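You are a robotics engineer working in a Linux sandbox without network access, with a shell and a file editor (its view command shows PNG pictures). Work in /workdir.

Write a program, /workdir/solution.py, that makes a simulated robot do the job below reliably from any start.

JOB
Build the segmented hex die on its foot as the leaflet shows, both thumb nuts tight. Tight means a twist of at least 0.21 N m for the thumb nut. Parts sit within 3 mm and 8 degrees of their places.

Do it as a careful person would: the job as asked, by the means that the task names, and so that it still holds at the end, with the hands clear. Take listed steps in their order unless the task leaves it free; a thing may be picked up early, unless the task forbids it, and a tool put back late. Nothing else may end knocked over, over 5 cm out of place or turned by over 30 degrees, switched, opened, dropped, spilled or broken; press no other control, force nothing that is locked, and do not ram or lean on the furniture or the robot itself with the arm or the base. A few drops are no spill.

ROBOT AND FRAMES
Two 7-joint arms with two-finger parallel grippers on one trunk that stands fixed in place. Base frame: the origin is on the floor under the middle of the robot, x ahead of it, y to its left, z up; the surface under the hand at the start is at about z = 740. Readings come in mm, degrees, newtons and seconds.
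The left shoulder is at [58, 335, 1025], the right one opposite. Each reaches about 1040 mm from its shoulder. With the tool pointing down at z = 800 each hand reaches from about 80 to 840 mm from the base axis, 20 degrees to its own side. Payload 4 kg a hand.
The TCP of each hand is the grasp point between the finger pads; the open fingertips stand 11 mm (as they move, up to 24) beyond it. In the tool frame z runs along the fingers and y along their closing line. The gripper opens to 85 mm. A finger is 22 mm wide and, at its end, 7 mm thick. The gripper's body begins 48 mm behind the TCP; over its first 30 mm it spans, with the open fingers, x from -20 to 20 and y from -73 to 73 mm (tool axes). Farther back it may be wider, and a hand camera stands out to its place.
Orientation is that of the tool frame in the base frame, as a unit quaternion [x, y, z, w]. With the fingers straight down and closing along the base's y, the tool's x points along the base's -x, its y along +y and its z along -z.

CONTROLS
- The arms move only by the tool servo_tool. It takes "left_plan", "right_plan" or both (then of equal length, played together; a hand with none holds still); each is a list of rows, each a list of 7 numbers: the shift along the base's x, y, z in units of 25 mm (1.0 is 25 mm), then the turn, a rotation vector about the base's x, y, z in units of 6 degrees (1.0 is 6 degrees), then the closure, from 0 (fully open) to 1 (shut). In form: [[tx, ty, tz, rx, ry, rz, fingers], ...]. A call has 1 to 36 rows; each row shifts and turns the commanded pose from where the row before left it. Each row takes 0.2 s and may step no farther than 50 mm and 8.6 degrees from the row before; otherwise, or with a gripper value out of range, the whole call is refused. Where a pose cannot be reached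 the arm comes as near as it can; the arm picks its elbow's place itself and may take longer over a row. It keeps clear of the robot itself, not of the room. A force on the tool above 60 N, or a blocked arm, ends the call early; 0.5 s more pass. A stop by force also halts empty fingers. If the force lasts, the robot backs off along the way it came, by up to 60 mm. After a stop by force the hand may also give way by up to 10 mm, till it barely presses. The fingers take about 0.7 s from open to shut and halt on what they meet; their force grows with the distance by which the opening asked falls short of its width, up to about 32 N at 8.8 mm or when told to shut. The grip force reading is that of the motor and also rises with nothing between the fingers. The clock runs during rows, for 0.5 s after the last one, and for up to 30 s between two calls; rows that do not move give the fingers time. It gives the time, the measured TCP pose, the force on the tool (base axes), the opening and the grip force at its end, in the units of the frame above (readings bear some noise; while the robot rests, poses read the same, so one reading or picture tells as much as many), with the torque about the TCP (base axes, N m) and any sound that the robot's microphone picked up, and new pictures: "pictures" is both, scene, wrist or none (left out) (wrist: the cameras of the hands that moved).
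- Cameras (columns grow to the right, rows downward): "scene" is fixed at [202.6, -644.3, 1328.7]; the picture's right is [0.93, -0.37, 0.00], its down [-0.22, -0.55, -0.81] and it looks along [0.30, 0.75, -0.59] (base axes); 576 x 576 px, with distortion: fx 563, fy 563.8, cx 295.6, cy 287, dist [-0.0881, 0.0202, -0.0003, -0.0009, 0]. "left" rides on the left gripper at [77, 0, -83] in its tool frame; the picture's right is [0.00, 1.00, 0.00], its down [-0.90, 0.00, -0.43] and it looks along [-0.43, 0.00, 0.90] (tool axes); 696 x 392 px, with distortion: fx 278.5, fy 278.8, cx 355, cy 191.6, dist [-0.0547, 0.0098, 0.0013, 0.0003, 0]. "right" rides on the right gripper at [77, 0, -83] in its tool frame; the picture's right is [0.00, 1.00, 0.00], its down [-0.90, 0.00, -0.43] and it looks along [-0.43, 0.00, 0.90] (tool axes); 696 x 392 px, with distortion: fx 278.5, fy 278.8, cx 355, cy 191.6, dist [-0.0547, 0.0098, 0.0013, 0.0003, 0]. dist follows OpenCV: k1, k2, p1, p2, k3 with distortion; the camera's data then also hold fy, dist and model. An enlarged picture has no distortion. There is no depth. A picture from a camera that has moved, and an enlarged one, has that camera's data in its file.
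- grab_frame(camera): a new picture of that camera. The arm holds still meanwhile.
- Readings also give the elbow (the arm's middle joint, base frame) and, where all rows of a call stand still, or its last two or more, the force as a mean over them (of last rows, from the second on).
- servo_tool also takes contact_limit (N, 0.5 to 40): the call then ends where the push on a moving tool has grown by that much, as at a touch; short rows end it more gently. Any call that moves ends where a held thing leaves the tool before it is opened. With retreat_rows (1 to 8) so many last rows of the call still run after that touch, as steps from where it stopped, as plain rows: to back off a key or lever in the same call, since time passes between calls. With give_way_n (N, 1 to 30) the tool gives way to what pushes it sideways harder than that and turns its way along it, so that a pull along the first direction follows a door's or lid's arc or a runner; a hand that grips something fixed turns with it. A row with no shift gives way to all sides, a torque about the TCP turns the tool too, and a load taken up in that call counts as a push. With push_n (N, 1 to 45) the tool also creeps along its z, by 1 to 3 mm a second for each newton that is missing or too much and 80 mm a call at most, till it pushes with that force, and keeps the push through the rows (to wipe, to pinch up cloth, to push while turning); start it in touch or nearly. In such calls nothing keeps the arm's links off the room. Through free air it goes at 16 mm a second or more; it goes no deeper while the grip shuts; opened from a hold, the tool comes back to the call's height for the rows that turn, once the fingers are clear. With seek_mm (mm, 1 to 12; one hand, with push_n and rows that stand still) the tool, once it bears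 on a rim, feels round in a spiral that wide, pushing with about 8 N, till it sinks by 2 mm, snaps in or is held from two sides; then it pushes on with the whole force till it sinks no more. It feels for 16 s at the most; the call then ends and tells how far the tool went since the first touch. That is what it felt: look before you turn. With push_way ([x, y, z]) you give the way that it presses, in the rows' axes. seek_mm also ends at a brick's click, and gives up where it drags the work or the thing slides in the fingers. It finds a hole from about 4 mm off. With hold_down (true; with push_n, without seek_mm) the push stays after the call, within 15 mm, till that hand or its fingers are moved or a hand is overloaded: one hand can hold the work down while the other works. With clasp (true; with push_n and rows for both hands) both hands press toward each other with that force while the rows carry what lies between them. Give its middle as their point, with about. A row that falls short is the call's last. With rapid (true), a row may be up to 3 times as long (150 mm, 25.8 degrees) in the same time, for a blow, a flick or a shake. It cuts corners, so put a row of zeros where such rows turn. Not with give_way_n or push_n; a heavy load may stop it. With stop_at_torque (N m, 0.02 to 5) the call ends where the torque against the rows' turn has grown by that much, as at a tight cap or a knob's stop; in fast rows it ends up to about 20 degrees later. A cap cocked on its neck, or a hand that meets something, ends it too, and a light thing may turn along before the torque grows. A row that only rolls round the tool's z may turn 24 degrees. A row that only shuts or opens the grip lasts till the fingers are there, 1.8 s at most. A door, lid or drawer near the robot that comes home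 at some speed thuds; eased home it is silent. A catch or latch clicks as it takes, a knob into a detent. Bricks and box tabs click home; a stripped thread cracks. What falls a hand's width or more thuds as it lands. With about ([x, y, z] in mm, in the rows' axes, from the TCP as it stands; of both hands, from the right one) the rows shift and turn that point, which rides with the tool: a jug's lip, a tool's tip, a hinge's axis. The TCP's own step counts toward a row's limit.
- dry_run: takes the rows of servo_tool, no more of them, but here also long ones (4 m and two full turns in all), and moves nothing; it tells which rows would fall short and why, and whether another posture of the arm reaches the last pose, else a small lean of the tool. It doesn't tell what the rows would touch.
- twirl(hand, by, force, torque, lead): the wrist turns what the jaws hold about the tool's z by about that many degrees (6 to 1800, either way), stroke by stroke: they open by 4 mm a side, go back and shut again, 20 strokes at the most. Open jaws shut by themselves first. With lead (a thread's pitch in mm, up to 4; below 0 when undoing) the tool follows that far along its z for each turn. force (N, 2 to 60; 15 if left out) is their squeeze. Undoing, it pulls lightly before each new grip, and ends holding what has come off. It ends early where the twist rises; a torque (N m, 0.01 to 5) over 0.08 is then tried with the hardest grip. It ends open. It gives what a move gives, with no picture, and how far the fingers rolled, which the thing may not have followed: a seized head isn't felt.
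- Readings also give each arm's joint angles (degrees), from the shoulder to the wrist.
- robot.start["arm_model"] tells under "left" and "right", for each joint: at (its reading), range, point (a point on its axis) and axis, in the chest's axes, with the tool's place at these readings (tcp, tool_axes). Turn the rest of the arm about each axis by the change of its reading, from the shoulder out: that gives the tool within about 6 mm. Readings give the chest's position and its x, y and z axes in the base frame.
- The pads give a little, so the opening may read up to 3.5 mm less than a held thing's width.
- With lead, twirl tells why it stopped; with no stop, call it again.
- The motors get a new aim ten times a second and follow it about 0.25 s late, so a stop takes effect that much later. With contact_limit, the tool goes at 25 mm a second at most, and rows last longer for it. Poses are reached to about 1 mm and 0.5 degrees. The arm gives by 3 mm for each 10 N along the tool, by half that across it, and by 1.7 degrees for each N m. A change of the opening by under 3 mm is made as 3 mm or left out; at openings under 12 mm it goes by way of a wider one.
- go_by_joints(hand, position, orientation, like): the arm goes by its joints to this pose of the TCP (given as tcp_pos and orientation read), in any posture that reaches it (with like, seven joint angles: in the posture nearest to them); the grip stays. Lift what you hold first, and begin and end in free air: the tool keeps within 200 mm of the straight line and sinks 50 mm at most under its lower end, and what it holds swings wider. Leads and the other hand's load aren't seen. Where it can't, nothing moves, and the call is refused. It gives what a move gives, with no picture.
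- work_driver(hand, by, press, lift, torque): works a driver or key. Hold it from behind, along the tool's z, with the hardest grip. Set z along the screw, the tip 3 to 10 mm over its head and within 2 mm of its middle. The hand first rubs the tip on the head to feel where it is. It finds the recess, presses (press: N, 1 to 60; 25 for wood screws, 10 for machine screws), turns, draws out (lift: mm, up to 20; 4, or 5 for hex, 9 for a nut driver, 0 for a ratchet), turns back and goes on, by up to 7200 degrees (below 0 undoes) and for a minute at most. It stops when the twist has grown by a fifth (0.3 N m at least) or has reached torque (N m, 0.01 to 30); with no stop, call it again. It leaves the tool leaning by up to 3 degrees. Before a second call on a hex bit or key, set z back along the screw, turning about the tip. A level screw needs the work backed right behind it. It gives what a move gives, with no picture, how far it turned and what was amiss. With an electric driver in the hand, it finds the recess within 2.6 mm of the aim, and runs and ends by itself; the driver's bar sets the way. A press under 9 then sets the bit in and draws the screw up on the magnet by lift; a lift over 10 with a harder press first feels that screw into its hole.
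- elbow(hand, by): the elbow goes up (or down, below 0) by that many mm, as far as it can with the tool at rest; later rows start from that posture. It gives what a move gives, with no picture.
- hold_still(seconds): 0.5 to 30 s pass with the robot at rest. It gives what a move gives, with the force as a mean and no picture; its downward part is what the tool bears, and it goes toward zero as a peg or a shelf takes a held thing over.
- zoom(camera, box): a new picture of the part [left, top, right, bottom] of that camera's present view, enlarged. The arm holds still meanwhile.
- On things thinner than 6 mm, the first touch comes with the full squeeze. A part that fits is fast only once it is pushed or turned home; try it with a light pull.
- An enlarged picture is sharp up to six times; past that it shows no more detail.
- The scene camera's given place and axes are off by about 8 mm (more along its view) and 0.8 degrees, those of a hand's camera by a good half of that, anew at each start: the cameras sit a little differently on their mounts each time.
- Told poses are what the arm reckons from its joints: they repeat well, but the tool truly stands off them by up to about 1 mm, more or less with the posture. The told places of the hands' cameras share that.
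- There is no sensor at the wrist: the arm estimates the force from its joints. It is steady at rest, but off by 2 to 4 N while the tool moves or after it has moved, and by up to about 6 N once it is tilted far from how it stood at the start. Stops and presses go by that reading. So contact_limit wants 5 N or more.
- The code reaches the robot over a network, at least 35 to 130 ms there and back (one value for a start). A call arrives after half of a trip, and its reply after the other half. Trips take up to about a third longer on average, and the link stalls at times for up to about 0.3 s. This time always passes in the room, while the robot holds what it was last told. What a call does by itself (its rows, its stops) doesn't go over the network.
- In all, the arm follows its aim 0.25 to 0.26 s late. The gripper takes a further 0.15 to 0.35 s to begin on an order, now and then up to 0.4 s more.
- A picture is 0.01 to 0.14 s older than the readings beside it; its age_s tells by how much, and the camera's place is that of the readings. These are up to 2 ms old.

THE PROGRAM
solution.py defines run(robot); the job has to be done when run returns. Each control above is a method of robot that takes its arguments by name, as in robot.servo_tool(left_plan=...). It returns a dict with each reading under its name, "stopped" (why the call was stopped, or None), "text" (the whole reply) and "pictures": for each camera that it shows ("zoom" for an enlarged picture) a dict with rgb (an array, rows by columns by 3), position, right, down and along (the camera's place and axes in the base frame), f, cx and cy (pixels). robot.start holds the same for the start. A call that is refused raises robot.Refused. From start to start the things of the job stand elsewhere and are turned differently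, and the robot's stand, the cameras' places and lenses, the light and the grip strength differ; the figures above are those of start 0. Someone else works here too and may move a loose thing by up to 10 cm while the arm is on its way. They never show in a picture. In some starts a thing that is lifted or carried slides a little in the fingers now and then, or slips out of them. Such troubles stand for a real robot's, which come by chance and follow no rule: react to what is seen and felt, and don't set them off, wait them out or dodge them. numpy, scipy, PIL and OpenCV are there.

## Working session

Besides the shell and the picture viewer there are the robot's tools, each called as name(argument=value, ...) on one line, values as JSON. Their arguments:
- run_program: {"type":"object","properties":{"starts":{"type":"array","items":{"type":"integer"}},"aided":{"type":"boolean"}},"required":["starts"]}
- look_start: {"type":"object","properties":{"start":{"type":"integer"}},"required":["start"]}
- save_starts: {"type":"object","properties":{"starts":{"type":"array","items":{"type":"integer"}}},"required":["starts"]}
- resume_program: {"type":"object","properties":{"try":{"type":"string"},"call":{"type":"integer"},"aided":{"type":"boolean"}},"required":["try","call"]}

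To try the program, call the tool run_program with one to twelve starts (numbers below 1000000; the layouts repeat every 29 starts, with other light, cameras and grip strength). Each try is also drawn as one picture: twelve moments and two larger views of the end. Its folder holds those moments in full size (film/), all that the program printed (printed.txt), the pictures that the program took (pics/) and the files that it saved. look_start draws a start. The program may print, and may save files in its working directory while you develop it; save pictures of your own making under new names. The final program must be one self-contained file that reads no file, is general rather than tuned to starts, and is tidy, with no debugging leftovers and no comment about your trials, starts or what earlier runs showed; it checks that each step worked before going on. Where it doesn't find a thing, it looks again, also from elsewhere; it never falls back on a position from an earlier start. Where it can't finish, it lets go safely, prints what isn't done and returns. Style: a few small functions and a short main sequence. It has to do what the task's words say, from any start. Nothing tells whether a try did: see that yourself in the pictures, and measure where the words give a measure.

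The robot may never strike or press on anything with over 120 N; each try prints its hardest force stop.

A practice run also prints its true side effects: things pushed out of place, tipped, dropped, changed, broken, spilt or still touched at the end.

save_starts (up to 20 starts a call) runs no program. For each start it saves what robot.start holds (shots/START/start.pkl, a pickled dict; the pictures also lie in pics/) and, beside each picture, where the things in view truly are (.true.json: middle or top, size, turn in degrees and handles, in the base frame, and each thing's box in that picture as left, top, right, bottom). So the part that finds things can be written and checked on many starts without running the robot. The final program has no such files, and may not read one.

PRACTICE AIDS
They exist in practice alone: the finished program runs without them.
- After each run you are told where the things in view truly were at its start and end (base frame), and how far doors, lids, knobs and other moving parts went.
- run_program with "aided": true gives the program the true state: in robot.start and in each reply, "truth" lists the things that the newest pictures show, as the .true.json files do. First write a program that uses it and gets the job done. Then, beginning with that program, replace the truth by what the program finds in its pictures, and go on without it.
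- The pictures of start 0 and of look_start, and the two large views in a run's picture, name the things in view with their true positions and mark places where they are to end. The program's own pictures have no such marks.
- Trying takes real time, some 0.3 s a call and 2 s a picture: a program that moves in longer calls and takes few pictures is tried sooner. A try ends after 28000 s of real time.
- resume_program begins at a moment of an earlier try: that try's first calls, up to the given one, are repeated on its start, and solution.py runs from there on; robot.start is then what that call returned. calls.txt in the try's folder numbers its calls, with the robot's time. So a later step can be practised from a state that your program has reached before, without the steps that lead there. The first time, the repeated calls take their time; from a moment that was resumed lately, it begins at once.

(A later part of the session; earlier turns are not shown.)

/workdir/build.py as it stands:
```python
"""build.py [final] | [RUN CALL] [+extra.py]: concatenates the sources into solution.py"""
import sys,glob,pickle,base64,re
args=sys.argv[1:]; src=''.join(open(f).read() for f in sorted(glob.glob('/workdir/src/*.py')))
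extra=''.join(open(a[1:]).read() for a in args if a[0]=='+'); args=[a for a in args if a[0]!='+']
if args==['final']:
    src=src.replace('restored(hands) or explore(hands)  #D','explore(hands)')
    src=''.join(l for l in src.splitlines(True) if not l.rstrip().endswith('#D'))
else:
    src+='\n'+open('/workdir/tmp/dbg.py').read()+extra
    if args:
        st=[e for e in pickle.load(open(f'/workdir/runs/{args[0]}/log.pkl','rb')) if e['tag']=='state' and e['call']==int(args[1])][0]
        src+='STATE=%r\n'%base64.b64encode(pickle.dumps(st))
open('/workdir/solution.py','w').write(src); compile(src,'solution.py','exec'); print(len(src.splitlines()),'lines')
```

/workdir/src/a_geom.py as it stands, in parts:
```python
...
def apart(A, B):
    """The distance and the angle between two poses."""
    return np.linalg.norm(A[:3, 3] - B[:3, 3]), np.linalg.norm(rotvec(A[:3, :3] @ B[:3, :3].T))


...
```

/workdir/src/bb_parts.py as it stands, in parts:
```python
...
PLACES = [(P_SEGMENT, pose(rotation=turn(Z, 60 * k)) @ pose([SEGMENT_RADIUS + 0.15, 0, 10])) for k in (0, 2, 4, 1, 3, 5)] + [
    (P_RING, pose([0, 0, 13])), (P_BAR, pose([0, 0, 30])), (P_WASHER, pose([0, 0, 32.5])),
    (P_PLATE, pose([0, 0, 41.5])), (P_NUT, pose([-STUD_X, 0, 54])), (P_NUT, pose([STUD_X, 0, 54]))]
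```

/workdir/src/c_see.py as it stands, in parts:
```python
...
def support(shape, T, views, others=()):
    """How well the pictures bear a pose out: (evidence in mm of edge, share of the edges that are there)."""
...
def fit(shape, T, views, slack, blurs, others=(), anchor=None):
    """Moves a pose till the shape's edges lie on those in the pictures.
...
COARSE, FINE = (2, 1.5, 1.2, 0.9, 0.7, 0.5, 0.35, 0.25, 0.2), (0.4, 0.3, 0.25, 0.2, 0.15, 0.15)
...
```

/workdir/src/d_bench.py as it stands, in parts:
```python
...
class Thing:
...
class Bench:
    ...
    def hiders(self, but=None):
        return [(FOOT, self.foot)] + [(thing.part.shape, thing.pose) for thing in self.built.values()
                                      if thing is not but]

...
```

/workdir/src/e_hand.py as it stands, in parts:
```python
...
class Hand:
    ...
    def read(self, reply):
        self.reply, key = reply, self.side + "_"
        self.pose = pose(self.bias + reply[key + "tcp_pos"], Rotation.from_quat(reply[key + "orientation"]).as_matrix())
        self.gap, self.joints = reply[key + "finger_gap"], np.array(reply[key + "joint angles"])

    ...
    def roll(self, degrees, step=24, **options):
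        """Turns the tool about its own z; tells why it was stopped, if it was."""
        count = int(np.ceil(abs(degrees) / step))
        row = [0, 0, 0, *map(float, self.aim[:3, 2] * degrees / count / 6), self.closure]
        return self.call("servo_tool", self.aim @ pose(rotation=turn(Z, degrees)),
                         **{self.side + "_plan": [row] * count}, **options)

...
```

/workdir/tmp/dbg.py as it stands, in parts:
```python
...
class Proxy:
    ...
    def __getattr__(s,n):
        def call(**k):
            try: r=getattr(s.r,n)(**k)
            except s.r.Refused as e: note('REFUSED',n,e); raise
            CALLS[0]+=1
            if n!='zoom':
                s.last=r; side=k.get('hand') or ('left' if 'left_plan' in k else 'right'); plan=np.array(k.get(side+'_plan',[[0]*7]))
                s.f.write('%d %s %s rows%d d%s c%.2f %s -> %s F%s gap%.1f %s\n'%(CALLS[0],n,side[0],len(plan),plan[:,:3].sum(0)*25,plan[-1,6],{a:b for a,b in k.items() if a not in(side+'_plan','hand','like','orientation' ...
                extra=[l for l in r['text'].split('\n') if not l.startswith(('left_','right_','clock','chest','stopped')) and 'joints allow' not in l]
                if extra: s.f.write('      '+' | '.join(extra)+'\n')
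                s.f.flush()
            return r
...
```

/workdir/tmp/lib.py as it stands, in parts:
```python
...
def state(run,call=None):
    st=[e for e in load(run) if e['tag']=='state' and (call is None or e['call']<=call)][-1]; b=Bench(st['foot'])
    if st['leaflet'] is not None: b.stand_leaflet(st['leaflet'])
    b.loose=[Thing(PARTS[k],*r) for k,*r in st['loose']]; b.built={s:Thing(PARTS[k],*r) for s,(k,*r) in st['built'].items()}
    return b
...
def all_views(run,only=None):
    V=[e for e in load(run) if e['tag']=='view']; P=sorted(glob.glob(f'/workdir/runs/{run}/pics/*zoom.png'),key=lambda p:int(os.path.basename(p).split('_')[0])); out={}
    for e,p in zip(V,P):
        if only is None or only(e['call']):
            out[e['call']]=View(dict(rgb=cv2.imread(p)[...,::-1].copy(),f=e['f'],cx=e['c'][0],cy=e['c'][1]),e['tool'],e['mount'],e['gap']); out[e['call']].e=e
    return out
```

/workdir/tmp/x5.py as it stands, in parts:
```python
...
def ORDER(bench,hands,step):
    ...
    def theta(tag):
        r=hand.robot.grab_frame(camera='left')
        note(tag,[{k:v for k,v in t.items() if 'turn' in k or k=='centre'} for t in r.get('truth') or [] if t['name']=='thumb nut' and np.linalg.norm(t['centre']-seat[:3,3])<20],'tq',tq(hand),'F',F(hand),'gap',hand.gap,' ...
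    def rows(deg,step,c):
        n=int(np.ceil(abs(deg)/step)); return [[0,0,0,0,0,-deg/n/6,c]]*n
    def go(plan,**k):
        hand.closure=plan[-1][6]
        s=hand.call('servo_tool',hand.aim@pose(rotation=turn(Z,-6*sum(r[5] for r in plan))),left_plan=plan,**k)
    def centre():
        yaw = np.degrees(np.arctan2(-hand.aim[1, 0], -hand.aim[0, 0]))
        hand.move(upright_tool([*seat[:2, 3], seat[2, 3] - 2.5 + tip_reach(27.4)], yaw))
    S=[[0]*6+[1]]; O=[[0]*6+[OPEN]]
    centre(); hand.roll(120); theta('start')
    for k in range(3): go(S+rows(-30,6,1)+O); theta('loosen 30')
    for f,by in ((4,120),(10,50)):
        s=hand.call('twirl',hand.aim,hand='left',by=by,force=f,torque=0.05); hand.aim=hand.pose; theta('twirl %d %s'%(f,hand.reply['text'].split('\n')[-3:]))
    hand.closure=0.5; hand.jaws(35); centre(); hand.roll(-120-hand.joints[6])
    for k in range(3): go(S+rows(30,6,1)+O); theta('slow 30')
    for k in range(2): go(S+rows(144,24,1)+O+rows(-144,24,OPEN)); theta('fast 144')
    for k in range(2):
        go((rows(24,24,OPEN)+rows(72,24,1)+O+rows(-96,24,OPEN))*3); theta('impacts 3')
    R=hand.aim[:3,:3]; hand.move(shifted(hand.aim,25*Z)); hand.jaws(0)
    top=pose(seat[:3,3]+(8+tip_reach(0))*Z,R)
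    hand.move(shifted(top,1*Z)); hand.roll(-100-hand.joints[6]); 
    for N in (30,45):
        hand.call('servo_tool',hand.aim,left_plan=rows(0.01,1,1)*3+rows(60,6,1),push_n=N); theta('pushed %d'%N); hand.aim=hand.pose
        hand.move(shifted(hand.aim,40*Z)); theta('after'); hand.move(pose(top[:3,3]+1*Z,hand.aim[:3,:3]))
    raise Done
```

resume_program(try="012_start11", call=146, aided=true)

```text
start 11: the program ran to its end; ended at 408 s after 5 calls; force stops 0; side effects: none; picture: runs/014_start11/film.png
truly, at the start (base frame, mm): carbide segment middle [596.0, -63.0, 770.0], turned 128.0 degrees; carbide segment middle [571.0, -217.0, 770.0], turned -15.0 degrees; carbide segment middle [611.0, -130.0, 770.0], turned -96.0 degrees; carbide segment middle [652.0, 166.0, 770.0], turned 98.0 degrees; carbide segment middle [684.0, 67.0, 770.0], turned -17.0 degrees; carbide segment middle [434.0, 2.0, 770.0], turned -158.0 degrees; stress ring middle [435.0, 128.0, 765.0], turned 171.0 degrees; hexagon setting bar middle [669.0, -82.0, 782.0], turned 97.0 degrees; face washer middle [554.0, 199.0, 756.0], turned -38.0 degrees; clamp plate middle [643.0, 260.0, 764.0], turned -90.0 degrees; thumb nut middle [534.0, -56.0, 760.0], turned 178.0 degrees; thumb nut middle [629.0, 121.0, 760.0], turned 77.0 degrees; die foot middle [555.0, 60.0, 794.0], turned -90.0 degrees; hex die board middle [555.0, 60.0, 750.0], turned -90.0 degrees
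truly, at the end (base frame, mm): carbide segment middle [596.0, -62.0, 770.0], turned 128.0 degrees; carbide segment middle [571.0, -217.0, 770.0], turned -15.0 degrees; carbide segment middle [611.0, -130.0, 770.0], turned -96.0 degrees; carbide segment middle [652.0, 166.0, 770.0], turned 98.0 degrees; carbide segment middle [684.0, 67.0, 770.0], turned -17.0 degrees; carbide segment middle [434.0, 2.0, 770.0], turned -158.0 degrees; stress ring middle [435.0, 128.0, 765.0], turned 171.0 degrees; hexagon setting bar middle [669.0, -82.0, 782.0], turned 97.0 degrees; face washer middle [554.0, 199.0, 756.0], turned -38.0 degrees; clamp plate middle [555.0, 61.0, 818.0], turned -90.0 degrees; thumb nut middle [534.0, -56.0, 760.0], turned 178.0 degrees; thumb nut middle [555.0, 111.0, 830.0], turned 49.0 degrees; die foot middle [555.0, 61.0, 794.0], turned -90.0 degrees; hex die board middle [555.0, 60.0, 750.0], turned -90.0 degrees; hex die leaflet middle [838.0, 186.0, 873.0], turned -97.0 degrees; cloth middle [676.0, -620.0, 761.0], its own corners [[586.0, -705.0, 750.0], [586.0, -599.0, 747.0], [754.0, -614.0, 741.0], [688.0, -723.0, 746.0]], 23% lying open
     ~~~~~^^^^^^^^^
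  File "solution.py", line 1503, in theta
    r=hand.robot.grab_frame(camera='left')
  File "solution.py", line 1479, in call
    s.f.write('%d %s %s rows%d d%s c%.2f %s -> %s F%s gap%.1f %s\n'%(CALLS[0],n,side[0],len(plan),plan[:,:3].sum(0)*25,plan[-1,6],{a:b for a,b in k.items() if a not in(side+'_plan','hand','like','orientation')},r[side+'_tcp_pos'],r[side+'_contact_force'],r[side+'_finger_gap'],r['stopped'] or ''))
                                                                                                                                                                                                                   ~^^^^^^^^^^^^^^^^^
KeyError: 'right_tcp_pos'

end real 36 cpu 0 calls 90 mem 133
```

```bash
cd /workdir; cut -c1-330 runs/014_start11/notes.txt; tail -12 runs/014_start11/trace.txt | cut -c1-300
```

```text
[87] == step 0 clock 405.20 real 30 cpu 0
88 servo_tool l rows1 d[ 0.19 -0.67  0.92] c0.59 {} -> [554.2, 111.7, 850.5] F[0.6, -1.3, 0.2] gap34.7 
89 servo_tool l rows5 d[0. 0. 0.] c0.59 {} -> [555.2, 111.1, 850.6] F[-0.3, -0.3, 0.5] gap34.7 
```

```bash
cd /workdir && sed -i "s/if n!='zoom':/if n not in('zoom','grab_frame','dry_run'):/" tmp/dbg.py && cat shots/11/pics/*left.true.json | head -c 700; python build.py 012_start11 87 +tmp/x5.py
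```

```text
{"time_s": 0.0, "things": [{"name": "carbide segment", "centre": [596.0, -63.0, 770.0], "size": [14.0, 24.0, 36.0], "yaw": 128.0, "tilt": 0, "foot_top_z": [752.0, 788.0], "box": [119, 202, 144, 222]}, {"name": "carbide segment", "centre": [571.0, -217.0, 770.0], "size": [14.0, 24.0, 36.0], "yaw": -15.0, "tilt": 0, "foot_top_z": [752.0, 788.0], "box": [30, 192, 61, 209]}, {"name": "carbide segment", "centre": [611.0, -130.0, 770.0], "size": [14.0, 24.0, 36.0], "yaw": -96.0, "tilt": 0, "foot_top_z": [752.0, 788.0], "box": [87, 209, 111, 230]}, {"name": "carbide segment", "centre": [652.0, 166.0, 770.0], "size": [14.0, 24.0, 36.0], "yaw": 98.0, "tilt": 0, "foot_top_z": [752.0, 788.0], "box": [21530 lines
```

resume_program(try="012_start11", call=146, aided=true)

```text
start 11: the program ran to its end; ended at 498 s after 46 calls; force stops 0; side effects: hexdie nut2 is still touched; picture: runs/015_start11/film.png
truly, at the start (base frame, mm): carbide segment middle [596.0, -63.0, 770.0], turned 128.0 degrees; carbide segment middle [571.0, -217.0, 770.0], turned -15.0 degrees; carbide segment middle [611.0, -130.0, 770.0], turned -96.0 degrees; carbide segment middle [652.0, 166.0, 770.0], turned 98.0 degrees; carbide segment middle [684.0, 67.0, 770.0], turned -17.0 degrees; carbide segment middle [434.0, 2.0, 770.0], turned -158.0 degrees; stress ring middle [435.0, 128.0, 765.0], turned 171.0 degrees; hexagon setting bar middle [669.0, -82.0, 782.0], turned 97.0 degrees; face washer middle [554.0, 199.0, 756.0], turned -38.0 degrees; clamp plate middle [643.0, 260.0, 764.0], turned -90.0 degrees; thumb nut middle [534.0, -56.0, 760.0], turned 178.0 degrees; thumb nut middle [629.0, 121.0, 760.0], turned 77.0 degrees; die foot middle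 [555.0, 60.0, 794.0], turned -90.0 degrees; hex die board middle [555.0, 60.0, 750.0], turned -90.0 degrees
truly, at the end (base frame, mm): carbide segment middle [596.0, -62.0, 770.0], turned 128.0 degrees; carbide segment middle [571.0, -217.0, 770.0], turned -15.0 degrees; carbide segment middle [611.0, -130.0, 770.0], turned -96.0 degrees; carbide segment middle [652.0, 166.0, 770.0], turned 98.0 degrees; carbide segment middle [434.0, 2.0, 770.0], turned -158.0 degrees; stress ring middle [435.0, 128.0, 765.0], turned 171.0 degrees; hexagon setting bar middle [669.0, -82.0, 782.0], turned 97.0 degrees; face washer middle [554.0, 199.0, 756.0], turned -38.0 degrees; clamp plate middle [555.0, 61.0, 818.0], turned -90.0 degrees; thumb nut middle [534.0, -56.0, 760.0], turned 178.0 degrees; thumb nut middle [555.0, 111.0, 830.0], turned 46.0 degrees; die foot middle [555.0, 61.0, 794.0], turned -90.0 degrees; hex die board middle [555.0, 60.0, 750.0], turned -90.0 degrees; hex die leaflet middle [838.0, 186.0, 873.0], turned -97.0 degrees; cloth middle [676.0, -620.0, 761.0], its own corners [[586.0, -705.0, 750.0], [586.0, -599.0, 747.0], [754.0, -614.0, 741.0], [688.0, -723.0, 746.0]], 23% lying open
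end real 297 cpu 1 calls 131 mem 134
```

```bash
cd /workdir; cut -c1-330 runs/015_start11/notes.txt; tail -12 runs/015_start11/trace.txt | cut -c1-300
```

```text
[87] == step 0 clock 405.20 real 28 cpu 0
[90] start ({'centre': [555.0, 111.0, 830.0]}) tq 0.30 F [-0.3 -0.3  0.5] gap 34.70 j7 -59.50 [ 1.01 -0.13 20.62] 34
[92] loosen 30 ({'centre': [555.0, 111.0, 830.0]}) tq 0.26 F [ 0.2 -0.8 -0.1] gap 35.30 j7 -84.20 [ 0.21  0.27 20.62] 43
[94] loosen 30 ({'centre': [555.0, 111.0, 830.0]}) tq 0.18 F [ 1.  -0.5 -0.5] gap 35.30 j7 -109.00 [ 0.11  0.37 20.72] 53
[96] loosen 30 ({'centre': [555.0, 111.0, 830.0]}) tq 0.31 F [ 0.3 -1.5  0.3] gap 35.30 j7 -134.60 [-0.09  0.37 20.82] 69
[98] twirl 4 ['fingers rolled: 32.0', 'strokes: 2', 'stopped: the twist at the wrist rose to the torque asked for'] ({'centre': [555.0, 111.0, 830.0]}) tq 0.33 F [ 1.1 -1.2  0. ] gap 41.90 j7 -132.70 [-0.19  0.37 20.92] 114
[100] twirl 10 ['fingers rolled: 18.0', 'strokes: 2', 'stopped: the twist at the wrist rose to the torque asked for'] ({'centre': [555.0, 111.0, 830.0]}) tq 0.15 F [-0.5 -1.  -0.4] gap 41.90 j7 -113.10 [ 0.01  0.57 21.02] 157
[105] slow 30 ({'centre': [555.0, 111.0, 830.0]}) tq 0.29 F [ 0.2 -1.   0.5] gap 35.30 j7 -93.80 [-0.09  0.07 20.82] 170
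[107] slow 30 ({'centre': [555.0, 111.0, 830.0]}) tq 0.19 F [ 0.5 -1.4 -0.4] gap 35.60 j7 -68.10 [-0.09  0.07 20.92] 179
[109] slow 30 ({'centre': [555.0, 111.0, 830.0]}) tq 0.15 F [ 0.2 -1.5 -1. ] gap 35.60 j7 -43.00 [-0.19  0.07 21.02] 189
[111] fast 144 ({'centre': [555.0, 111.0, 830.0]}) tq 0.25 F [-0.5  0.  -0.2] gap 34.70 j7 -19.10 [ 0.31 -0.53 21.42] 203
[113] fast 144 ({'centre': [555.0, 111.0, 830.0]}) tq 0.18 F [ 0.2 -0.7 -1.6] gap 35.60 j7 -19.30 [-0.09 -0.73 22.02] 215
[115] impacts 3 ({'centre': [555.0, 111.0, 830.0]}) tq 0.27 F [ 1.  -1.6 -1. ] gap 34.70 j7 -19.20 [ 0.01 -0.13 21.22] 236
[117] impacts 3 ({'centre': [555.0, 111.0, 830.0]}) tq 0.21 F [ 0.3  0.3 -0.4] gap 34.70 j7 -19.60 [-0.09 -0.63 21.52] 255
[123] pushed 30 ({'centre': [555.0, 111.0, 830.0]}) tq 0.41 F [-5.2 -2.7 29.9] gap 0.00 j7 -17.20 [ 1.51 -2.53 32.32] 273
[125] after ({'centre': [555.0, 111.0, 830.0]}) tq 0.19 F [ 0.7 -0.5 -0.3] gap 0.00 j7 -18.50 [-0.49 -0.23 54.02] 277
[128] pushed 45 ({'centre': [555.0, 111.0, 830.0]}) tq 0.47 F [-9.2 -6.5 43.4] gap 0.00 j7 35.60 [-1.49 -4.73 32.32] 291
[130] after ({'centre': [555.0, 111.0, 830.0]}) tq 0.23 F [ 1.6  0.2 -0.8] gap 0.00 j7 34.90 [-1.89  2.57 45.32] 295
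114 servo_tool l rows27 d[0. 0. 0.] c0.59 {} -> [554.2, 111.1, 851.2] F[1.0, -1.6, -1.0] gap34.7 
116 servo_tool l rows27 d[0. 0. 0.] c0.59 {} -> [554.1, 110.6, 851.5] F[0.3, 0.3, -0.4] gap34.7 
118 servo_tool l rows1 d[ 0.  0. 25.] c0.59 {} -> [554.0, 111.0, 876.4] F[-0.6, -1.0, -0.2] gap34.7 
119 servo_tool l rows1 d[0. 0. 0.] c1.00 {} -> [554.2, 110.9, 876.5] F[-0.6, -1.1, 0.0] gap0.0 
120 servo_tool l rows1 d[  0.     0.   -13.22] c1.00 {} -> [554.8, 110.8, 863.2] F[-0.8, 0.0, 0.9] gap0.0 
121 servo_tool l rows4 d[0. 0. 0.] c1.00 {} -> [554.7, 110.5, 862.9] F[1.8, -2.1, 1.1] gap0.0 
122 servo_tool l rows13 d[0. 0. 0.] c1.00 {'push_n': 30} -> [555.7, 108.7, 862.3] F[-5.2, -2.7, 29.9] gap0.0 
124 servo_tool l rows2 d[ 0.  0. 40.] c1.00 {} -> [553.7, 111.0, 884.0] F[0.7, -0.5, -0.3] gap0.0 
126 servo_tool l rows2 d[ -1.51   2.53 -39.4 ] c1.00 {} -> [554.0, 112.9, 862.2] F[-4.6, -1.0, 30.0] gap0.0 
127 servo_tool l rows13 d[0. 0. 0.] c1.00 {'push_n': 45} -> [552.7, 106.5, 862.3] F[-9.2, -6.5, 43.4] gap0.0 
129 servo_tool l rows2 d[ 0.  0. 40.] c1.00 {} -> [552.3, 113.8, 875.3] F[1.6, 0.2, -0.8] gap0.0 
131 servo_tool l rows2 d[  1.49   4.73 -39.4 ] c1.00 {} -> [553.1, 114.8, 862.1] F[-12.6, -1.3, 47.8] gap0.0 
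```

```bash
cd /workdir && ls runs/015_start11/pics | tail -8; ls runs/015_start11/pics | wc -l
```

```text
223_left.json
223_left.png
225_left.json
225_left.png
228_left.json
228_left.png
230_left.json
230_left.png
38
```

```bash
cd /workdir && sed -i "s/\[{k:v for k,v in t.items() if 'turn' in k or k=='centre'} for t in/[t['yaw'] for t in/; s/for f,by in ((4,120),(10,50)):/for f,by in ():/; s/for k in range(3): go(S+rows(30,6,1)+O); theta('slow 30')/for k in range(9): go(S+rows(12,3,1)); theta('slow 12 held'); go(O)/; s/hand.move(shifted(hand.aim,40\*Z)); theta('after'); hand.move(pose(top\[:3,3\]+1\*Z,hand.aim\[:3,:3\]))/hand.call('servo_tool',hand.aim,left_plan=[[0,0,1,0,0,0,1]]*2); hand.aim=hand.pose; theta('after'); hand.move(pose(top[:3,3]+1*Z,hand.aim[:3,:3]))/" tmp/x5.py; python build.py 012_start11 87 +tmp/x5.py
```

```text
1530 lines
```

resume_program(try="012_start11", call=146, aided=true)

```text
start 11: the program ran to its end; ended at 493 s after 63 calls; force stops 0; side effects: none; picture: runs/016_start11/film.png
truly, at the start (base frame, mm): carbide segment middle [596.0, -63.0, 770.0], turned 128.0 degrees; carbide segment middle [571.0, -217.0, 770.0], turned -15.0 degrees; carbide segment middle [611.0, -130.0, 770.0], turned -96.0 degrees; carbide segment middle [652.0, 166.0, 770.0], turned 98.0 degrees; carbide segment middle [684.0, 67.0, 770.0], turned -17.0 degrees; carbide segment middle [434.0, 2.0, 770.0], turned -158.0 degrees; stress ring middle [435.0, 128.0, 765.0], turned 171.0 degrees; hexagon setting bar middle [669.0, -82.0, 782.0], turned 97.0 degrees; face washer middle [554.0, 199.0, 756.0], turned -38.0 degrees; clamp plate middle [643.0, 260.0, 764.0], turned -90.0 degrees; thumb nut middle [534.0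, -56.0, 760.0], turned 178.0 degrees; thumb nut middle [629.0, 121.0, 760.0], turned 77.0 degrees; die foot middle [555.0, 60.0, 794.0], turned -90.0 degrees; hex die board middle [555.0, 60.0, 750.0], turned -90.0 degrees
truly, at the end (base frame, mm): carbide segment middle [571.0, -217.0, 770.0], turned -15.0 degrees; carbide segment middle [611.0, -130.0, 770.0], turned -96.0 degrees; carbide segment middle [652.0, 166.0, 770.0], turned 98.0 degrees; carbide segment middle [434.0, 2.0, 770.0], turned -158.0 degrees; stress ring middle [435.0, 128.0, 765.0], turned 171.0 degrees; hexagon setting bar middle [669.0, -82.0, 782.0], turned 97.0 degrees; face washer middle [554.0, 199.0, 756.0], turned -38.0 degrees; clamp plate middle [555.0, 61.0, 818.0], turned -90.0 degrees; thumb nut middle [534.0, -56.0, 760.0], turned 178.0 degrees; thumb nut middle [555.0, 111.0, 830.0], turned 46.0 degrees; die foot middle [555.0, 61.0, 794.0], turned -90.0 degrees; hex die board middle [555.0, 60.0, 750.0], turned -90.0 degrees; hex die leaflet middle [838.0, 186.0, 873.0], turned -97.0 degrees; cloth middle [676.0, -620.0, 761.0], its own corners [[586.0, -705.0, 750.0], [586.0, -599.0, 747.0], [754.0, -614.0, 741.0], [688.0, -723.0, 746.0]], 23% lying open
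end real 298 cpu 1 calls 148 mem 134
```

```bash
cd /workdir; cut -c1-330 runs/016_start11/notes.txt
```

```text
[87] == step 0 clock 405.20 real 28 cpu 1
[90] start (49.00) tq 0.27 F [-0.2 -0.5  0.5] gap 34.70 j7 -59.50 [ 0.01  0.27 20.42] 33
[92] loosen 30 (63.00) tq 0.31 F [ 0.  -0.7  0.1] gap 34.70 j7 -84.30 [ 0.31 -0.43 20.72] 42
[94] loosen 30 (93.00) tq 0.21 F [-0.2 -0.8 -0.6] gap 35.30 j7 -108.90 [ 0.01 -0.13 20.72] 52
[96] loosen 30 (123.00) tq 0.17 F [-0.1 -1.1 -0.3] gap 35.30 j7 -133.90 [ 0.01 -0.23 20.82] 63
[101] slow 12 held (110.00) tq 0.18 F [ 1.  -1.3 -0.1] gap 28.10 j7 -112.80 [ 0.01 -0.33 20.52] 74
[104] slow 12 held (98.00) tq 0.21 F [ 0.6 -0.3 -0.1] gap 28.10 j7 -102.80 [ 0.01 -0.43 20.52] 88
[107] slow 12 held (87.00) tq 0.28 F [ 0.8 -0.6  0. ] gap 28.10 j7 -93.00 [-0.09 -0.33 20.52] 100
[110] slow 12 held (74.00) tq 0.18 F [ 0.5 -1.2  0.6] gap 28.10 j7 -82.60 [-0.09 -0.33 20.52] 110
[113] slow 12 held (63.00) tq 0.35 F [-0.4  0.   1.4] gap 28.10 j7 -72.80 [-0.19 -0.33 20.52] 120
[116] slow 12 held (54.00) tq 0.35 F [-0.1 -0.8  0.8] gap 27.50 j7 -62.60 [ 0.01 -0.13 20.52] 128
[119] slow 12 held (52.00) tq 0.16 F [ 0.7 -1.5  1.1] gap 28.10 j7 -52.50 [ 0.11 -0.13 20.62] 136
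[122] slow 12 held (52.00) tq 0.37 F [ 0.9 -1.1  1.4] gap 28.10 j7 -43.40 [ 0.11 -0.13 20.62] 142
[125] slow 12 held (51.00) tq 0.47 F [ 0.2 -1.   0.3] gap 27.50 j7 -33.20 [ 0.01 -0.13 20.72] 151
[128] fast 144 (49.00) tq 0.28 F [ 0.4 -0.6 -0.8] gap 35.60 j7 -10.50 [ 0.51 -0.73 20.92] 166
[130] fast 144 (49.00) tq 0.27 F [ 0.5 -1.   0.1] gap 34.70 j7 -9.80 [-0.09 -0.23 20.32] 187
[132] impacts 3 (48.00) tq 0.22 F [ 0.6 -0.9 -0.4] gap 35.60 j7 -10.40 [ 0.51  0.17 21.42] 212
[134] impacts 3 (47.00) tq 0.16 F [-0.1 -1.3 -1.2] gap 35.60 j7 -9.70 [ 0.41 -0.73 21.22] 238
[140] pushed 30 (46.00) tq 0.47 F [-2.2 -4.8 29.2] gap 0.00 j7 -11.40 [ 2.51 -3.93 32.32] 268
[142] after (46.00) tq 0.22 F [ 0.3 -0.5  0. ] gap 0.00 j7 -13.40 [ 0.01 -0.43 63.82] 272
[145] pushed 45 (46.00) tq 0.35 F [-10.8  -7.6  46.7] gap 0.00 j7 40.90 [ 0.71 -7.83 32.32] 292
[147] after (46.00) tq 0.09 F [ 0.2 -0.9  0. ] gap 0.00 j7 39.20 [ 0.31  0.97 55.02] 296
```

```bash
cd /workdir && python - <<'E'
s=open('tmp/x5.py').read()
i=s.index("    centre(); hand.roll(120)")
s=s[:i]+'''    centre(); theta('start')
    for k in range(2): go(S+rows(140,4,1)); theta('slow 140')
    go(O+rows(-280,24,OPEN))
    for k in range(2): go(S+rows(280,24,1)+O+rows(-280,24,OPEN)); theta('fast 280')
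    go(S+rows(280,8,1)); theta('mid 280'); go(O)
    for k in range(7): go(S+rows(-40,8,1)); theta('loosen 40')
    go(O); raise Done
'''
open('tmp/x6.py','w').write(s)
E
python build.py 012_start11 87 +tmp/x6.py
```

```text
1521 lines
```

resume_program(try="012_start11", call=146, aided=true)

```text
start 11: the program ran to its end; ended at 473 s after 31 calls; force stops 0; side effects: none; picture: runs/017_start11/film.png
truly, at the start (base frame, mm): carbide segment middle [596.0, -63.0, 770.0], turned 128.0 degrees; carbide segment middle [571.0, -217.0, 770.0], turned -15.0 degrees; carbide segment middle [611.0, -130.0, 770.0], turned -96.0 degrees; carbide segment middle [652.0, 166.0, 770.0], turned 98.0 degrees; carbide segment middle [684.0, 67.0, 770.0], turned -17.0 degrees; carbide segment middle [434.0, 2.0, 770.0], turned -158.0 degrees; stress ring middle [435.0, 128.0, 765.0], turned 171.0 degrees; hexagon setting bar middle [669.0, -82.0, 782.0], turned 97.0 degrees; face washer middle [554.0, 199.0, 756.0], turned -38.0 degrees; clamp plate middle [643.0, 260.0, 764.0], turned -90.0 degrees; thumb nut middle [534.0, -56.0, 760.0], turned 178.0 degrees; thumb nut middle [629.0, 121.0, 760.0], turned 77.0 degrees; die foot middle [555.0, 60.0, 794.0], turned -90.0 degrees; hex die board middle [555.0, 60.0, 750.0], turned -90.0 degrees
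truly, at the end (base frame, mm): carbide segment middle [571.0, -217.0, 770.0], turned -15.0 degrees; carbide segment middle [611.0, -130.0, 770.0], turned -96.0 degrees; carbide segment middle [652.0, 166.0, 770.0], turned 98.0 degrees; carbide segment middle [684.0, 67.0, 770.0], turned -17.0 degrees; carbide segment middle [434.0, 2.0, 770.0], turned -158.0 degrees; stress ring middle [435.0, 128.0, 765.0], turned 171.0 degrees; hexagon setting bar middle [669.0, -82.0, 782.0], turned 97.0 degrees; face washer middle [554.0, 199.0, 756.0], turned -38.0 degrees; clamp plate middle [555.0, 61.0, 818.0], turned -90.0 degrees; thumb nut middle [534.0, -56.0, 760.0], turned 178.0 degrees; thumb nut middle [555.0, 111.0, 830.0], turned 46.0 degrees; die foot middle [555.0, 61.0, 794.0], turned -90.0 degrees; hex die board middle [555.0, 60.0, 750.0], turned -90.0 degrees; hex die leaflet middle [838.0, 186.0, 873.0], turned -97.0 degrees; cloth middle [676.0, -620.0, 761.0], its own corners [[586.0, -705.0, 750.0], [586.0, -599.0, 747.0], [754.0, -614.0, 741.0], [688.0, -723.0, 746.0]], 23% lying open
end real 337 cpu 1 calls 116 mem 134
```

```bash
cd /workdir; cut -c1-330 runs/017_start11/notes.txt
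```

```text
[87] == step 0 clock 405.20 real 36 cpu 1
[89] start (49.00) tq 0.16 F [ 0.6 -1.3  0.2] gap 34.70 j7 -130.70 [ 0.01  0.47 20.52] 39
[91] slow 140 (47.00) tq 0.42 F [ 3.4 -2.3 -2.5] gap 27.50 j7 -6.00 [ 0.51  0.07 19.32] 82
[93] slow 140 (46.00) tq 0.46 F [-0.5 -1.9 -0.8] gap 28.10 j7 112.70 [-0.19 -0.13 21.02] 124
[96] fast 280 (46.00) tq 0.17 F [-0.5 -0.7  0.4] gap 35.60 j7 -133.00 [ 0.51 -0.13 21.02] 172
[98] fast 280 (45.00) tq 0.37 F [ 0.1 -0.2  0.6] gap 34.70 j7 -131.80 [ 0.91  0.07 20.72] 209
[100] mid 280 (44.00) tq 0.23 F [ 2.   0.5 -1.6] gap 27.50 j7 112.10 [ 0.01  0.17 19.52] 253
[103] loosen 40 (44.00) tq 0.36 F [ 0.5 -1.2  0. ] gap 28.10 j7 78.70 [ 0.21 -0.43 20.62] 273
[105] loosen 40 (45.00) tq 0.16 F [ 2.1 -0.8 -0.4] gap 27.50 j7 45.40 [ 0.41 -0.33 20.82] 284
[107] loosen 40 (45.00) tq 0.21 F [ 1.2  0.1 -0.5] gap 28.10 j7 10.10 [-0.19 -0.03 20.92] 294
[109] loosen 40 (45.00) tq 0.14 F [ 0.2 -1.2 -0.7] gap 28.10 j7 -23.90 [-0.19 -0.33 20.92] 303
[111] loosen 40 (46.00) tq 0.12 F [ 1.4 -0.2 -0.1] gap 27.50 j7 -59.00 [ 0.41  0.07 20.82] 312
[113] loosen 40 (46.00) tq 0.35 F [ 1.4  0.3 -0.5] gap 28.10 j7 -95.20 [ 0.41 -0.53 20.92] 321
[115] loosen 40 (46.00) tq 0.19 F [ 1.3 -0.8  0.4] gap 28.10 j7 -131.90 [ 0.31 -0.33 20.92] 334
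```

```bash
cd /workdir
grep -il "short\|as near" runs/00[2-7]*/*.txt | head; grep -ih "short\|as near" runs/00[2-7]*/*.txt | cut -c1-400 | head; cut -c1-200 runs/*/trace.txt | grep "^      " | sed 's/[0-9.-]\+/N/g' | sort | uniq -c | sort -rn | head -20
```

```text
runs/005_start0/printed.txt
right hand would fall short: row 1 (row 1: joint 4 at its end (1 is at the shoulder); short by 259.0 mm and 0.0 degrees; no clear posture reaches the last pose from here)
    198       right joints allow a turn about the tool's z of: [N, N]
    146       left joints allow a turn about the tool's z of: [N, N]
     15       fingers rolled: N | strokes: N
      7       right joints allow a turn about the tool's z of: [N, N] | stopped in row N (right hand): the force on the tool changed by as much as was asked; the commanded pose now lies on the row's l
      5       right joints allow a turn about the tool's z of: [N, N] | stopped in row N (right hand): the force on the tool changed by as much as was asked; the commanded pose now lies on the row's 
      3       left joints allow a turn about the tool's z of: [N, N] | stopped in row N (left hand): the force on the tool changed by as much as was asked; the commanded pose now lies on the row's l
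      2       right joints allow a turn about the tool's z of: [N, N] | stopped in row N (right hand): the force on the tool changed by as much as was asked; the commanded pose now lies on the row's
      1       right joints allow a turn about the tool's z of: [N, N] | stopped in row N (right hand): the held thing left the tool; the commanded pose is now the measured one
      1       left joints allow a turn about the tool's z of: [N, N] | stopped in row N (left hand): the force on the tool changed by as much as was asked; the commanded pose now lies on the row's li
      1       heard: thud
      1       fingers rolled: N | strokes: N | stopped: the twist at the wrist rose to the torque asked for
      1       fingers rolled: N | strokes: N | stopped: it turns too hard, or the strokes slip, at about N N m
```

```bash
cd /workdir && cat > solution.py <<'E'
def run(robot):
    def show(r): print([l for l in r['text'].split('\n') if not l.startswith(('left','right_o','right_c','right_f','right_e','right_to','chest'))], r['stopped'], [k for k in r if not k.startswith(('left','right_'))])
    show(robot.servo_tool(right_plan=[[1.8,-0.5,0,0,0,0,0]]*14))
    show(robot.servo_tool(right_plan=[[-1,0,0,0,0,0,0]]*2))
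    show(robot.servo_tool(right_plan=[[-1.5,0,0,0,0,0,0]]*8))
    show(robot.servo_tool(right_plan=[[0,0,0,0,0,4,0]]*25))
    show(robot.servo_tool(right_plan=[[0,0,0,0,0,-4,0]]*1))
E
```

```text
(no output)
```

resume_program(try="002_start0", call=0)

```text
refused: call: 1 to 9 in that try
```

resume_program(try="009_start11", call=1)

```text
start 11: the program ran to its end; ended at 13 s after 5 calls; force stops 0; side effects: none; picture: runs/018_start11/film.png
truly, at the start (base frame, mm): carbide segment middle [596.0, -63.0, 770.0], turned 128.0 degrees; carbide segment middle [571.0, -217.0, 770.0], turned -15.0 degrees; carbide segment middle [611.0, -130.0, 770.0], turned -96.0 degrees; carbide segment middle [652.0, 166.0, 770.0], turned 98.0 degrees; carbide segment middle [684.0, 67.0, 770.0], turned -17.0 degrees; carbide segment middle [434.0, 2.0, 770.0], turned -158.0 degrees; stress ring middle [435.0, 128.0, 765.0], turned 171.0 degrees; hexagon setting bar middle [669.0, -82.0, 782.0], turned 97.0 degrees; face washer middle [554.0, 199.0, 756.0], turned -38.0 degrees; clamp plate middle [643.0, 260.0, 764.0], turned -90.0 degrees; thumb nut middle [534.0, -56.0, 760.0], turned 178.0 degrees; thumb nut middle [629.0, 121.0, 760.0], turned 77.0 degrees; die foot middle [555.0, 60.0, 794.0], turned -90.0 degrees; hex die board middle [555.0, 60.0, 750.0], turned -90.0 degrees
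truly, at the end (base frame, mm): carbide segment middle [596.0, -63.0, 770.0], turned 128.0 degrees; carbide segment middle [571.0, -217.0, 770.0], turned -15.0 degrees; carbide segment middle [611.0, -130.0, 770.0], turned -96.0 degrees; carbide segment middle [652.0, 166.0, 770.0], turned 98.0 degrees; carbide segment middle [684.0, 67.0, 770.0], turned -17.0 degrees; carbide segment middle [434.0, 2.0, 770.0], turned -158.0 degrees; stress ring middle [435.0, 128.0, 765.0], turned 171.0 degrees; hexagon setting bar middle [669.0, -82.0, 782.0], turned 97.0 degrees; face washer middle [554.0, 199.0, 756.0], turned -38.0 degrees; clamp plate middle [643.0, 260.0, 764.0], turned -90.0 degrees; thumb nut middle [534.0, -56.0, 760.0], turned 178.0 degrees; thumb nut middle [629.0, 121.0, 760.0], turned 77.0 degrees
['clock: 2.4', 'right_tcp_pos: [667.8, -203.3, 1105.7]', 'right_joint angles: [10.2, 55.2, -23.5, 7.8, 21.6, 117.6, 166.4]', 'right hand out of reach, approached as far as the arm can: row 6 (row 6: joint 6 at its end (1 is at the shoulder); short by 41.0 mm and 0.0 degrees)', "right joints allow a turn about the tool's z of: [340.0, -10.0]"] None ['stopped', 'text', 'clock', 'right hand out of reach, approached as far as the arm can', "right joints allow a turn about the tool's z of", 'chest position', 'chest axes', 'pictures']
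['clock: 3.5', 'right_tcp_pos: [618.1, -203.2, 1105.2]', 'right_joint angles: [3.7, 40.9, -27.1, 39.3, 17.8, 102.3, 159.2]', "right joints allow a turn about the tool's z of: [360.0, -20.0]"] None ['stopped', 'text', 'clock', "right joints allow a turn about the tool's z of", 'chest position', 'chest axes', 'pictures']
['clock: 5.8', 'right_tcp_pos: [318.0, -203.4, 1105.5]', 'right_joint angles: [-7.3, -3.3, -30.6, 98.2, -1.7, 84.4, 157.0]', "right joints allow a turn about the tool's z of: [330.0, -20.0]"] None ['stopped', 'text', 'clock', "right joints allow a turn about the tool's z of", 'chest position', 'chest axes', 'pictures']
['clock: 11.8', 'right_tcp_pos: [317.6, -202.5, 1105.1]', 'right_joint angles: [154.0, -55.8, 46.2, 100.3, 42.5, 117.4, 175.4]', 'right hand out of reach, approached as far as the arm can: row 5 (row 5: joint 6, 7 at its end (1 is at the shoulder); short by 1.0 mm and 24.0 degrees)', "right joints allow a turn about the tool's z of: [360.0, 0.0]"] None ['stopped', 'text', 'clock', 'right hand out of reach, approached as far as the arm can', "right joints allow a turn about the tool's z of", 'chest position', 'chest axes', 'pictures']
['clock: 12.7', 'right_tcp_pos: [318.0, -202.4, 1105.6]', 'right_joint angles: [142.2, -45.2, 55.1, 100.2, 37.2, 105.7, 166.6]', "right joints allow a turn about the tool's z of: [360.0, -20.0]"] None ['stopped', 'text', 'clock', "right joints allow a turn about the tool's z of", 'chest position', 'chest axes', 'pictures']
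```

```bash
cd /workdir && grep -H "\] sits\|\] lowered" runs/00[89]*/printed.txt | sed 's/runs.//; s/.printed.txt//' | cut -c1-110
cat > tmp/t11.py <<'E'
exec(open('tmp/lib.py').read())
import re
run='008_start11'; calls=[int(m) for m in re.findall(r'\[(\d+)\] sits',open(f'runs/{run}/printed.txt').read())]
V=all_views(run,lambda c:any(0<=k-c<4 for k in calls))
for n,c in enumerate(calls):
    views=[v for k,v in V.items() if 0<=c-k<4][-2:]; B=state(run,c)
    for step in range(n,min(n+2,12)):
        part,place=PLACES[step][0],B.foot@PLACES[step][1]; hiders=B.hiders(); t0=time.time()
        seen=fit(part.shape,place,views,np.array([2,2,2,4,4,4.]),COARSE,hiders)
        print(c,step,part.name,'present' if step==n else 'ABSENT ','%.0f %.2f'%support(part.shape,seen,views,hiders),np.array(apart(seen,place)),'%.2fs'%(time.time()-t0))
        B.built[step]=Thing(part,place)
E
python tmp/t11.py
```

```text
008_start11:[117] lowered segment [0.03 0.26 6.92] 6.38
008_start11:[124] sits segment 0.78 [-0.56 -0.06 -0.3 ] 0.67
008_start11:[149] lowered segment [-0.2   0.06  6.42] 6.10
008_start11:[156] sits segment 0.70 [ 0.02  0.22 -0.21] 1.07
008_start11:[180] lowered segment [-0.1  -0.1   5.32] 5.35
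008_start11:[187] sits segment 0.76 [-0.21  0.22 -0.23] 0.86
008_start11:[213] lowered segment [0.08 0.17 6.21] 6.34
008_start11:[220] sits segment 0.75 [0.15 0.17 0.58] 1.69
008_start11:[245] lowered segment [ 0.35 -0.82  5.38] 5.11
008_start11:[252] sits segment 0.74 [ 0.27  0.72 -0.18] 0.83
008_start11:[277] lowered segment [ 0.03 -0.2   4.74] 5.42
008_start11:[284] sits segment 0.72 [-0.05 -0.44  0.01] 2.31
008_start11:[308] lowered stress ring [-0.22  0.12  0.63] 0
008_start11:[315] sits stress ring 0.69 [-0.41  0.16 -0.04] 0.46
008_start11:[338] lowered hex bar [-0.38  0.08  0.43] 0
008_start11:[345] sits hex bar 0.76 [-0.45 -0.11  0.26] 0.68
008_start11:[369] lowered washer [ 0.64 -0.34  0.69] 0
008_start11:[376] sits washer 0.57 [0.35 0.16 0.4 ] 0.95
008_start11:[399] lowered clamp plate [0.19 0.22 0.79] 0
008_start11:[406] sits clamp plate 0.73 [-0.15  0.52  0.54] 0.79
008_start11:[429] lowered thumb nut [ 0.27 -0.38  8.14] 14
008_start11:[442] sits thumb nut 0.61 [ 0.2   0.26 -0.02] 0.67
008_start11:[465] lowered thumb nut [ 0.05 -0.57  8.18] 14
008_start11:[478] sits thumb nut 0.61 [-0.55  0.13 -0.2 ] 1.28
008_start13:[85] lowered segment [ 0.29 -0.06  6.  ] 5.77
008_start13:[92] sits segment 0.67 [ 0.12 -2.53  0.9 ] 9.13
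008_start13:[136] lowered segment [-0.07 -2.91 36.84] 6.43
008_start13:[142] lowered segment [-0.08 -3.18 36.57] 6.50
008_start13:[147] lowered segment [ 0.25 -2.86 36.52] 6.46
008_start13:[204] lowered segment [ 0.46 -2.38 36.69] 6.16
008_start13:[210] lowered segment [-1.07 -2.88 36.25] 6.18
008_start13:[216] lowered segment [-0.94 -2.9  36.5 ] 6.32
008_start13:[274] lowered segment [-0.14 -2.95 36.03] 5.81
008_start13:[280] lowered segment [ 0.14 -2.61 36.04] 5.72
008_start13:[285] lowered segment [ 0.35 -2.39 36.01] 5.84
009_start0:[151] lowered segment [0.26 0.29 0.78] tips 23.33
009_start0:[158] sits segment 0.73 [0.97 0.31 0.09] 0.30
009_start0:[179] lowered segment [ 0.42 -0.12  0.12] tips 23.33
009_start0:[186] sits segment 0.75 [0.55 0.29 0.59] 0.44
009_start11:[80] lowered clamp plate [-0.16  0.08  0.33] tips 38.76
009_start11:[87] sits clamp plate 0.74 [-0.19  0.15  0.55] 0.79
009_start11:[107] lowered thumb nut [0.16 0.03 7.99] tips 58.68
009_start11:[194] sits thumb nut 0.59 [0.24 0.19 0.01] 1.12
009_start13:[84] lowered clamp plate [ 0.37 -0.18 -0.39] tips 38.79
009_start13:[91] sits clamp plate 0.58 [ 0.24 -0.07  0.75] 1.23
009_start13:[111] lowered thumb nut [0.14 0.81 8.56] tips 58.79
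009_start13:[199] sits thumb nut 0.58 [-0.07 -0.61  0.46] 1.07
009_start17:[121] lowered segment [0.24 0.02 0.37] tips 23.23
009_start17:[128] sits segment 0.81 [ 0.13 -0.31 -0.26] 0.33
009_start17:[148] lowered segment [ 0.26 -0.19  0.29] tips 23.33
009_start17:[155] sits segment 0.71 [ 0.55 -0.05  0.59] 1.44
009_start5:[148] lowered segment [ 0.05 -0.15  0.82] tips 23.63
009_start5:[155] sits segment 0.75 [-0.44  0.03 -0.04] 0.33
009_start6:[84] lowered clamp plate [0.39 0.25 0.38] tips 38.68
009_start6:[91] sits clamp plate 0.67 [ 0.27 -0.02 -0.27] 0.63
009_start6:[110] lowered thumb nut [0.22 0.1  8.07] tips 62.22
009_start6:[197] sits thumb nut 0.58 [ 0.4  -0.05  0.43] 0.82
124 0 segment present 125 0.76 [0.68 0.75] 0.03s
124 1 segment ABSENT  -25 0.17 [4.38 6.55] 0.03s
156 1 segment present -26 0.15 [1.55 5.48] 0.03s
156 2 segment ABSENT  -67 0.06 [0.93 1.75] 0.03s
187 2 segment present 8 0.28 [5.77 5.13] 0.03s
187 3 segment ABSENT  113 0.71 [0.52 1.08] 0.03s
220 3 segment present 144 0.78 [0.36 0.68] 0.04s
220 4 segment ABSENT  137 0.75 [0.62 1.69] 0.03s
252 4 segment present 124 0.70 [0.97 2.71] 0.04s
252 5 segment ABSENT  -10 0.22 [1.71 5.4 ] 0.03s
284 5 segment present 125 0.71 [0.45 2.33] 0.04s
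284 6 stress ring ABSENT  -1 0.25 [10.39 15.21] 0.09s
315 6 stress ring present 573 0.68 [0.41 0.5 ] 0.10s
315 7 hex bar ABSENT  -44 0.13 [2.57 1.96] 0.05s
345 7 hex bar present 163 0.76 [0.6  0.55] 0.06s
345 8 washer ABSENT  152 0.44 [5.03 7.49] 0.09s
376 8 washer present 283 0.59 [0.63 1.66] 0.09s
376 9 clamp plate ABSENT  -122 0.19 [4.58 1.24] 0.10s
406 9 clamp plate present 826 0.72 [0.76 0.85] 0.11s
406 10 thumb nut ABSENT  -88 0.09 [2.11 4.28] 0.05s
442 10 thumb nut present 175 0.60 [0.36 0.93] 0.05s
442 11 thumb nut ABSENT  -42 0.10 [2.2  4.66] 0.03s
478 11 thumb nut present 195 0.61 [0.6  1.28] 0.05s
```

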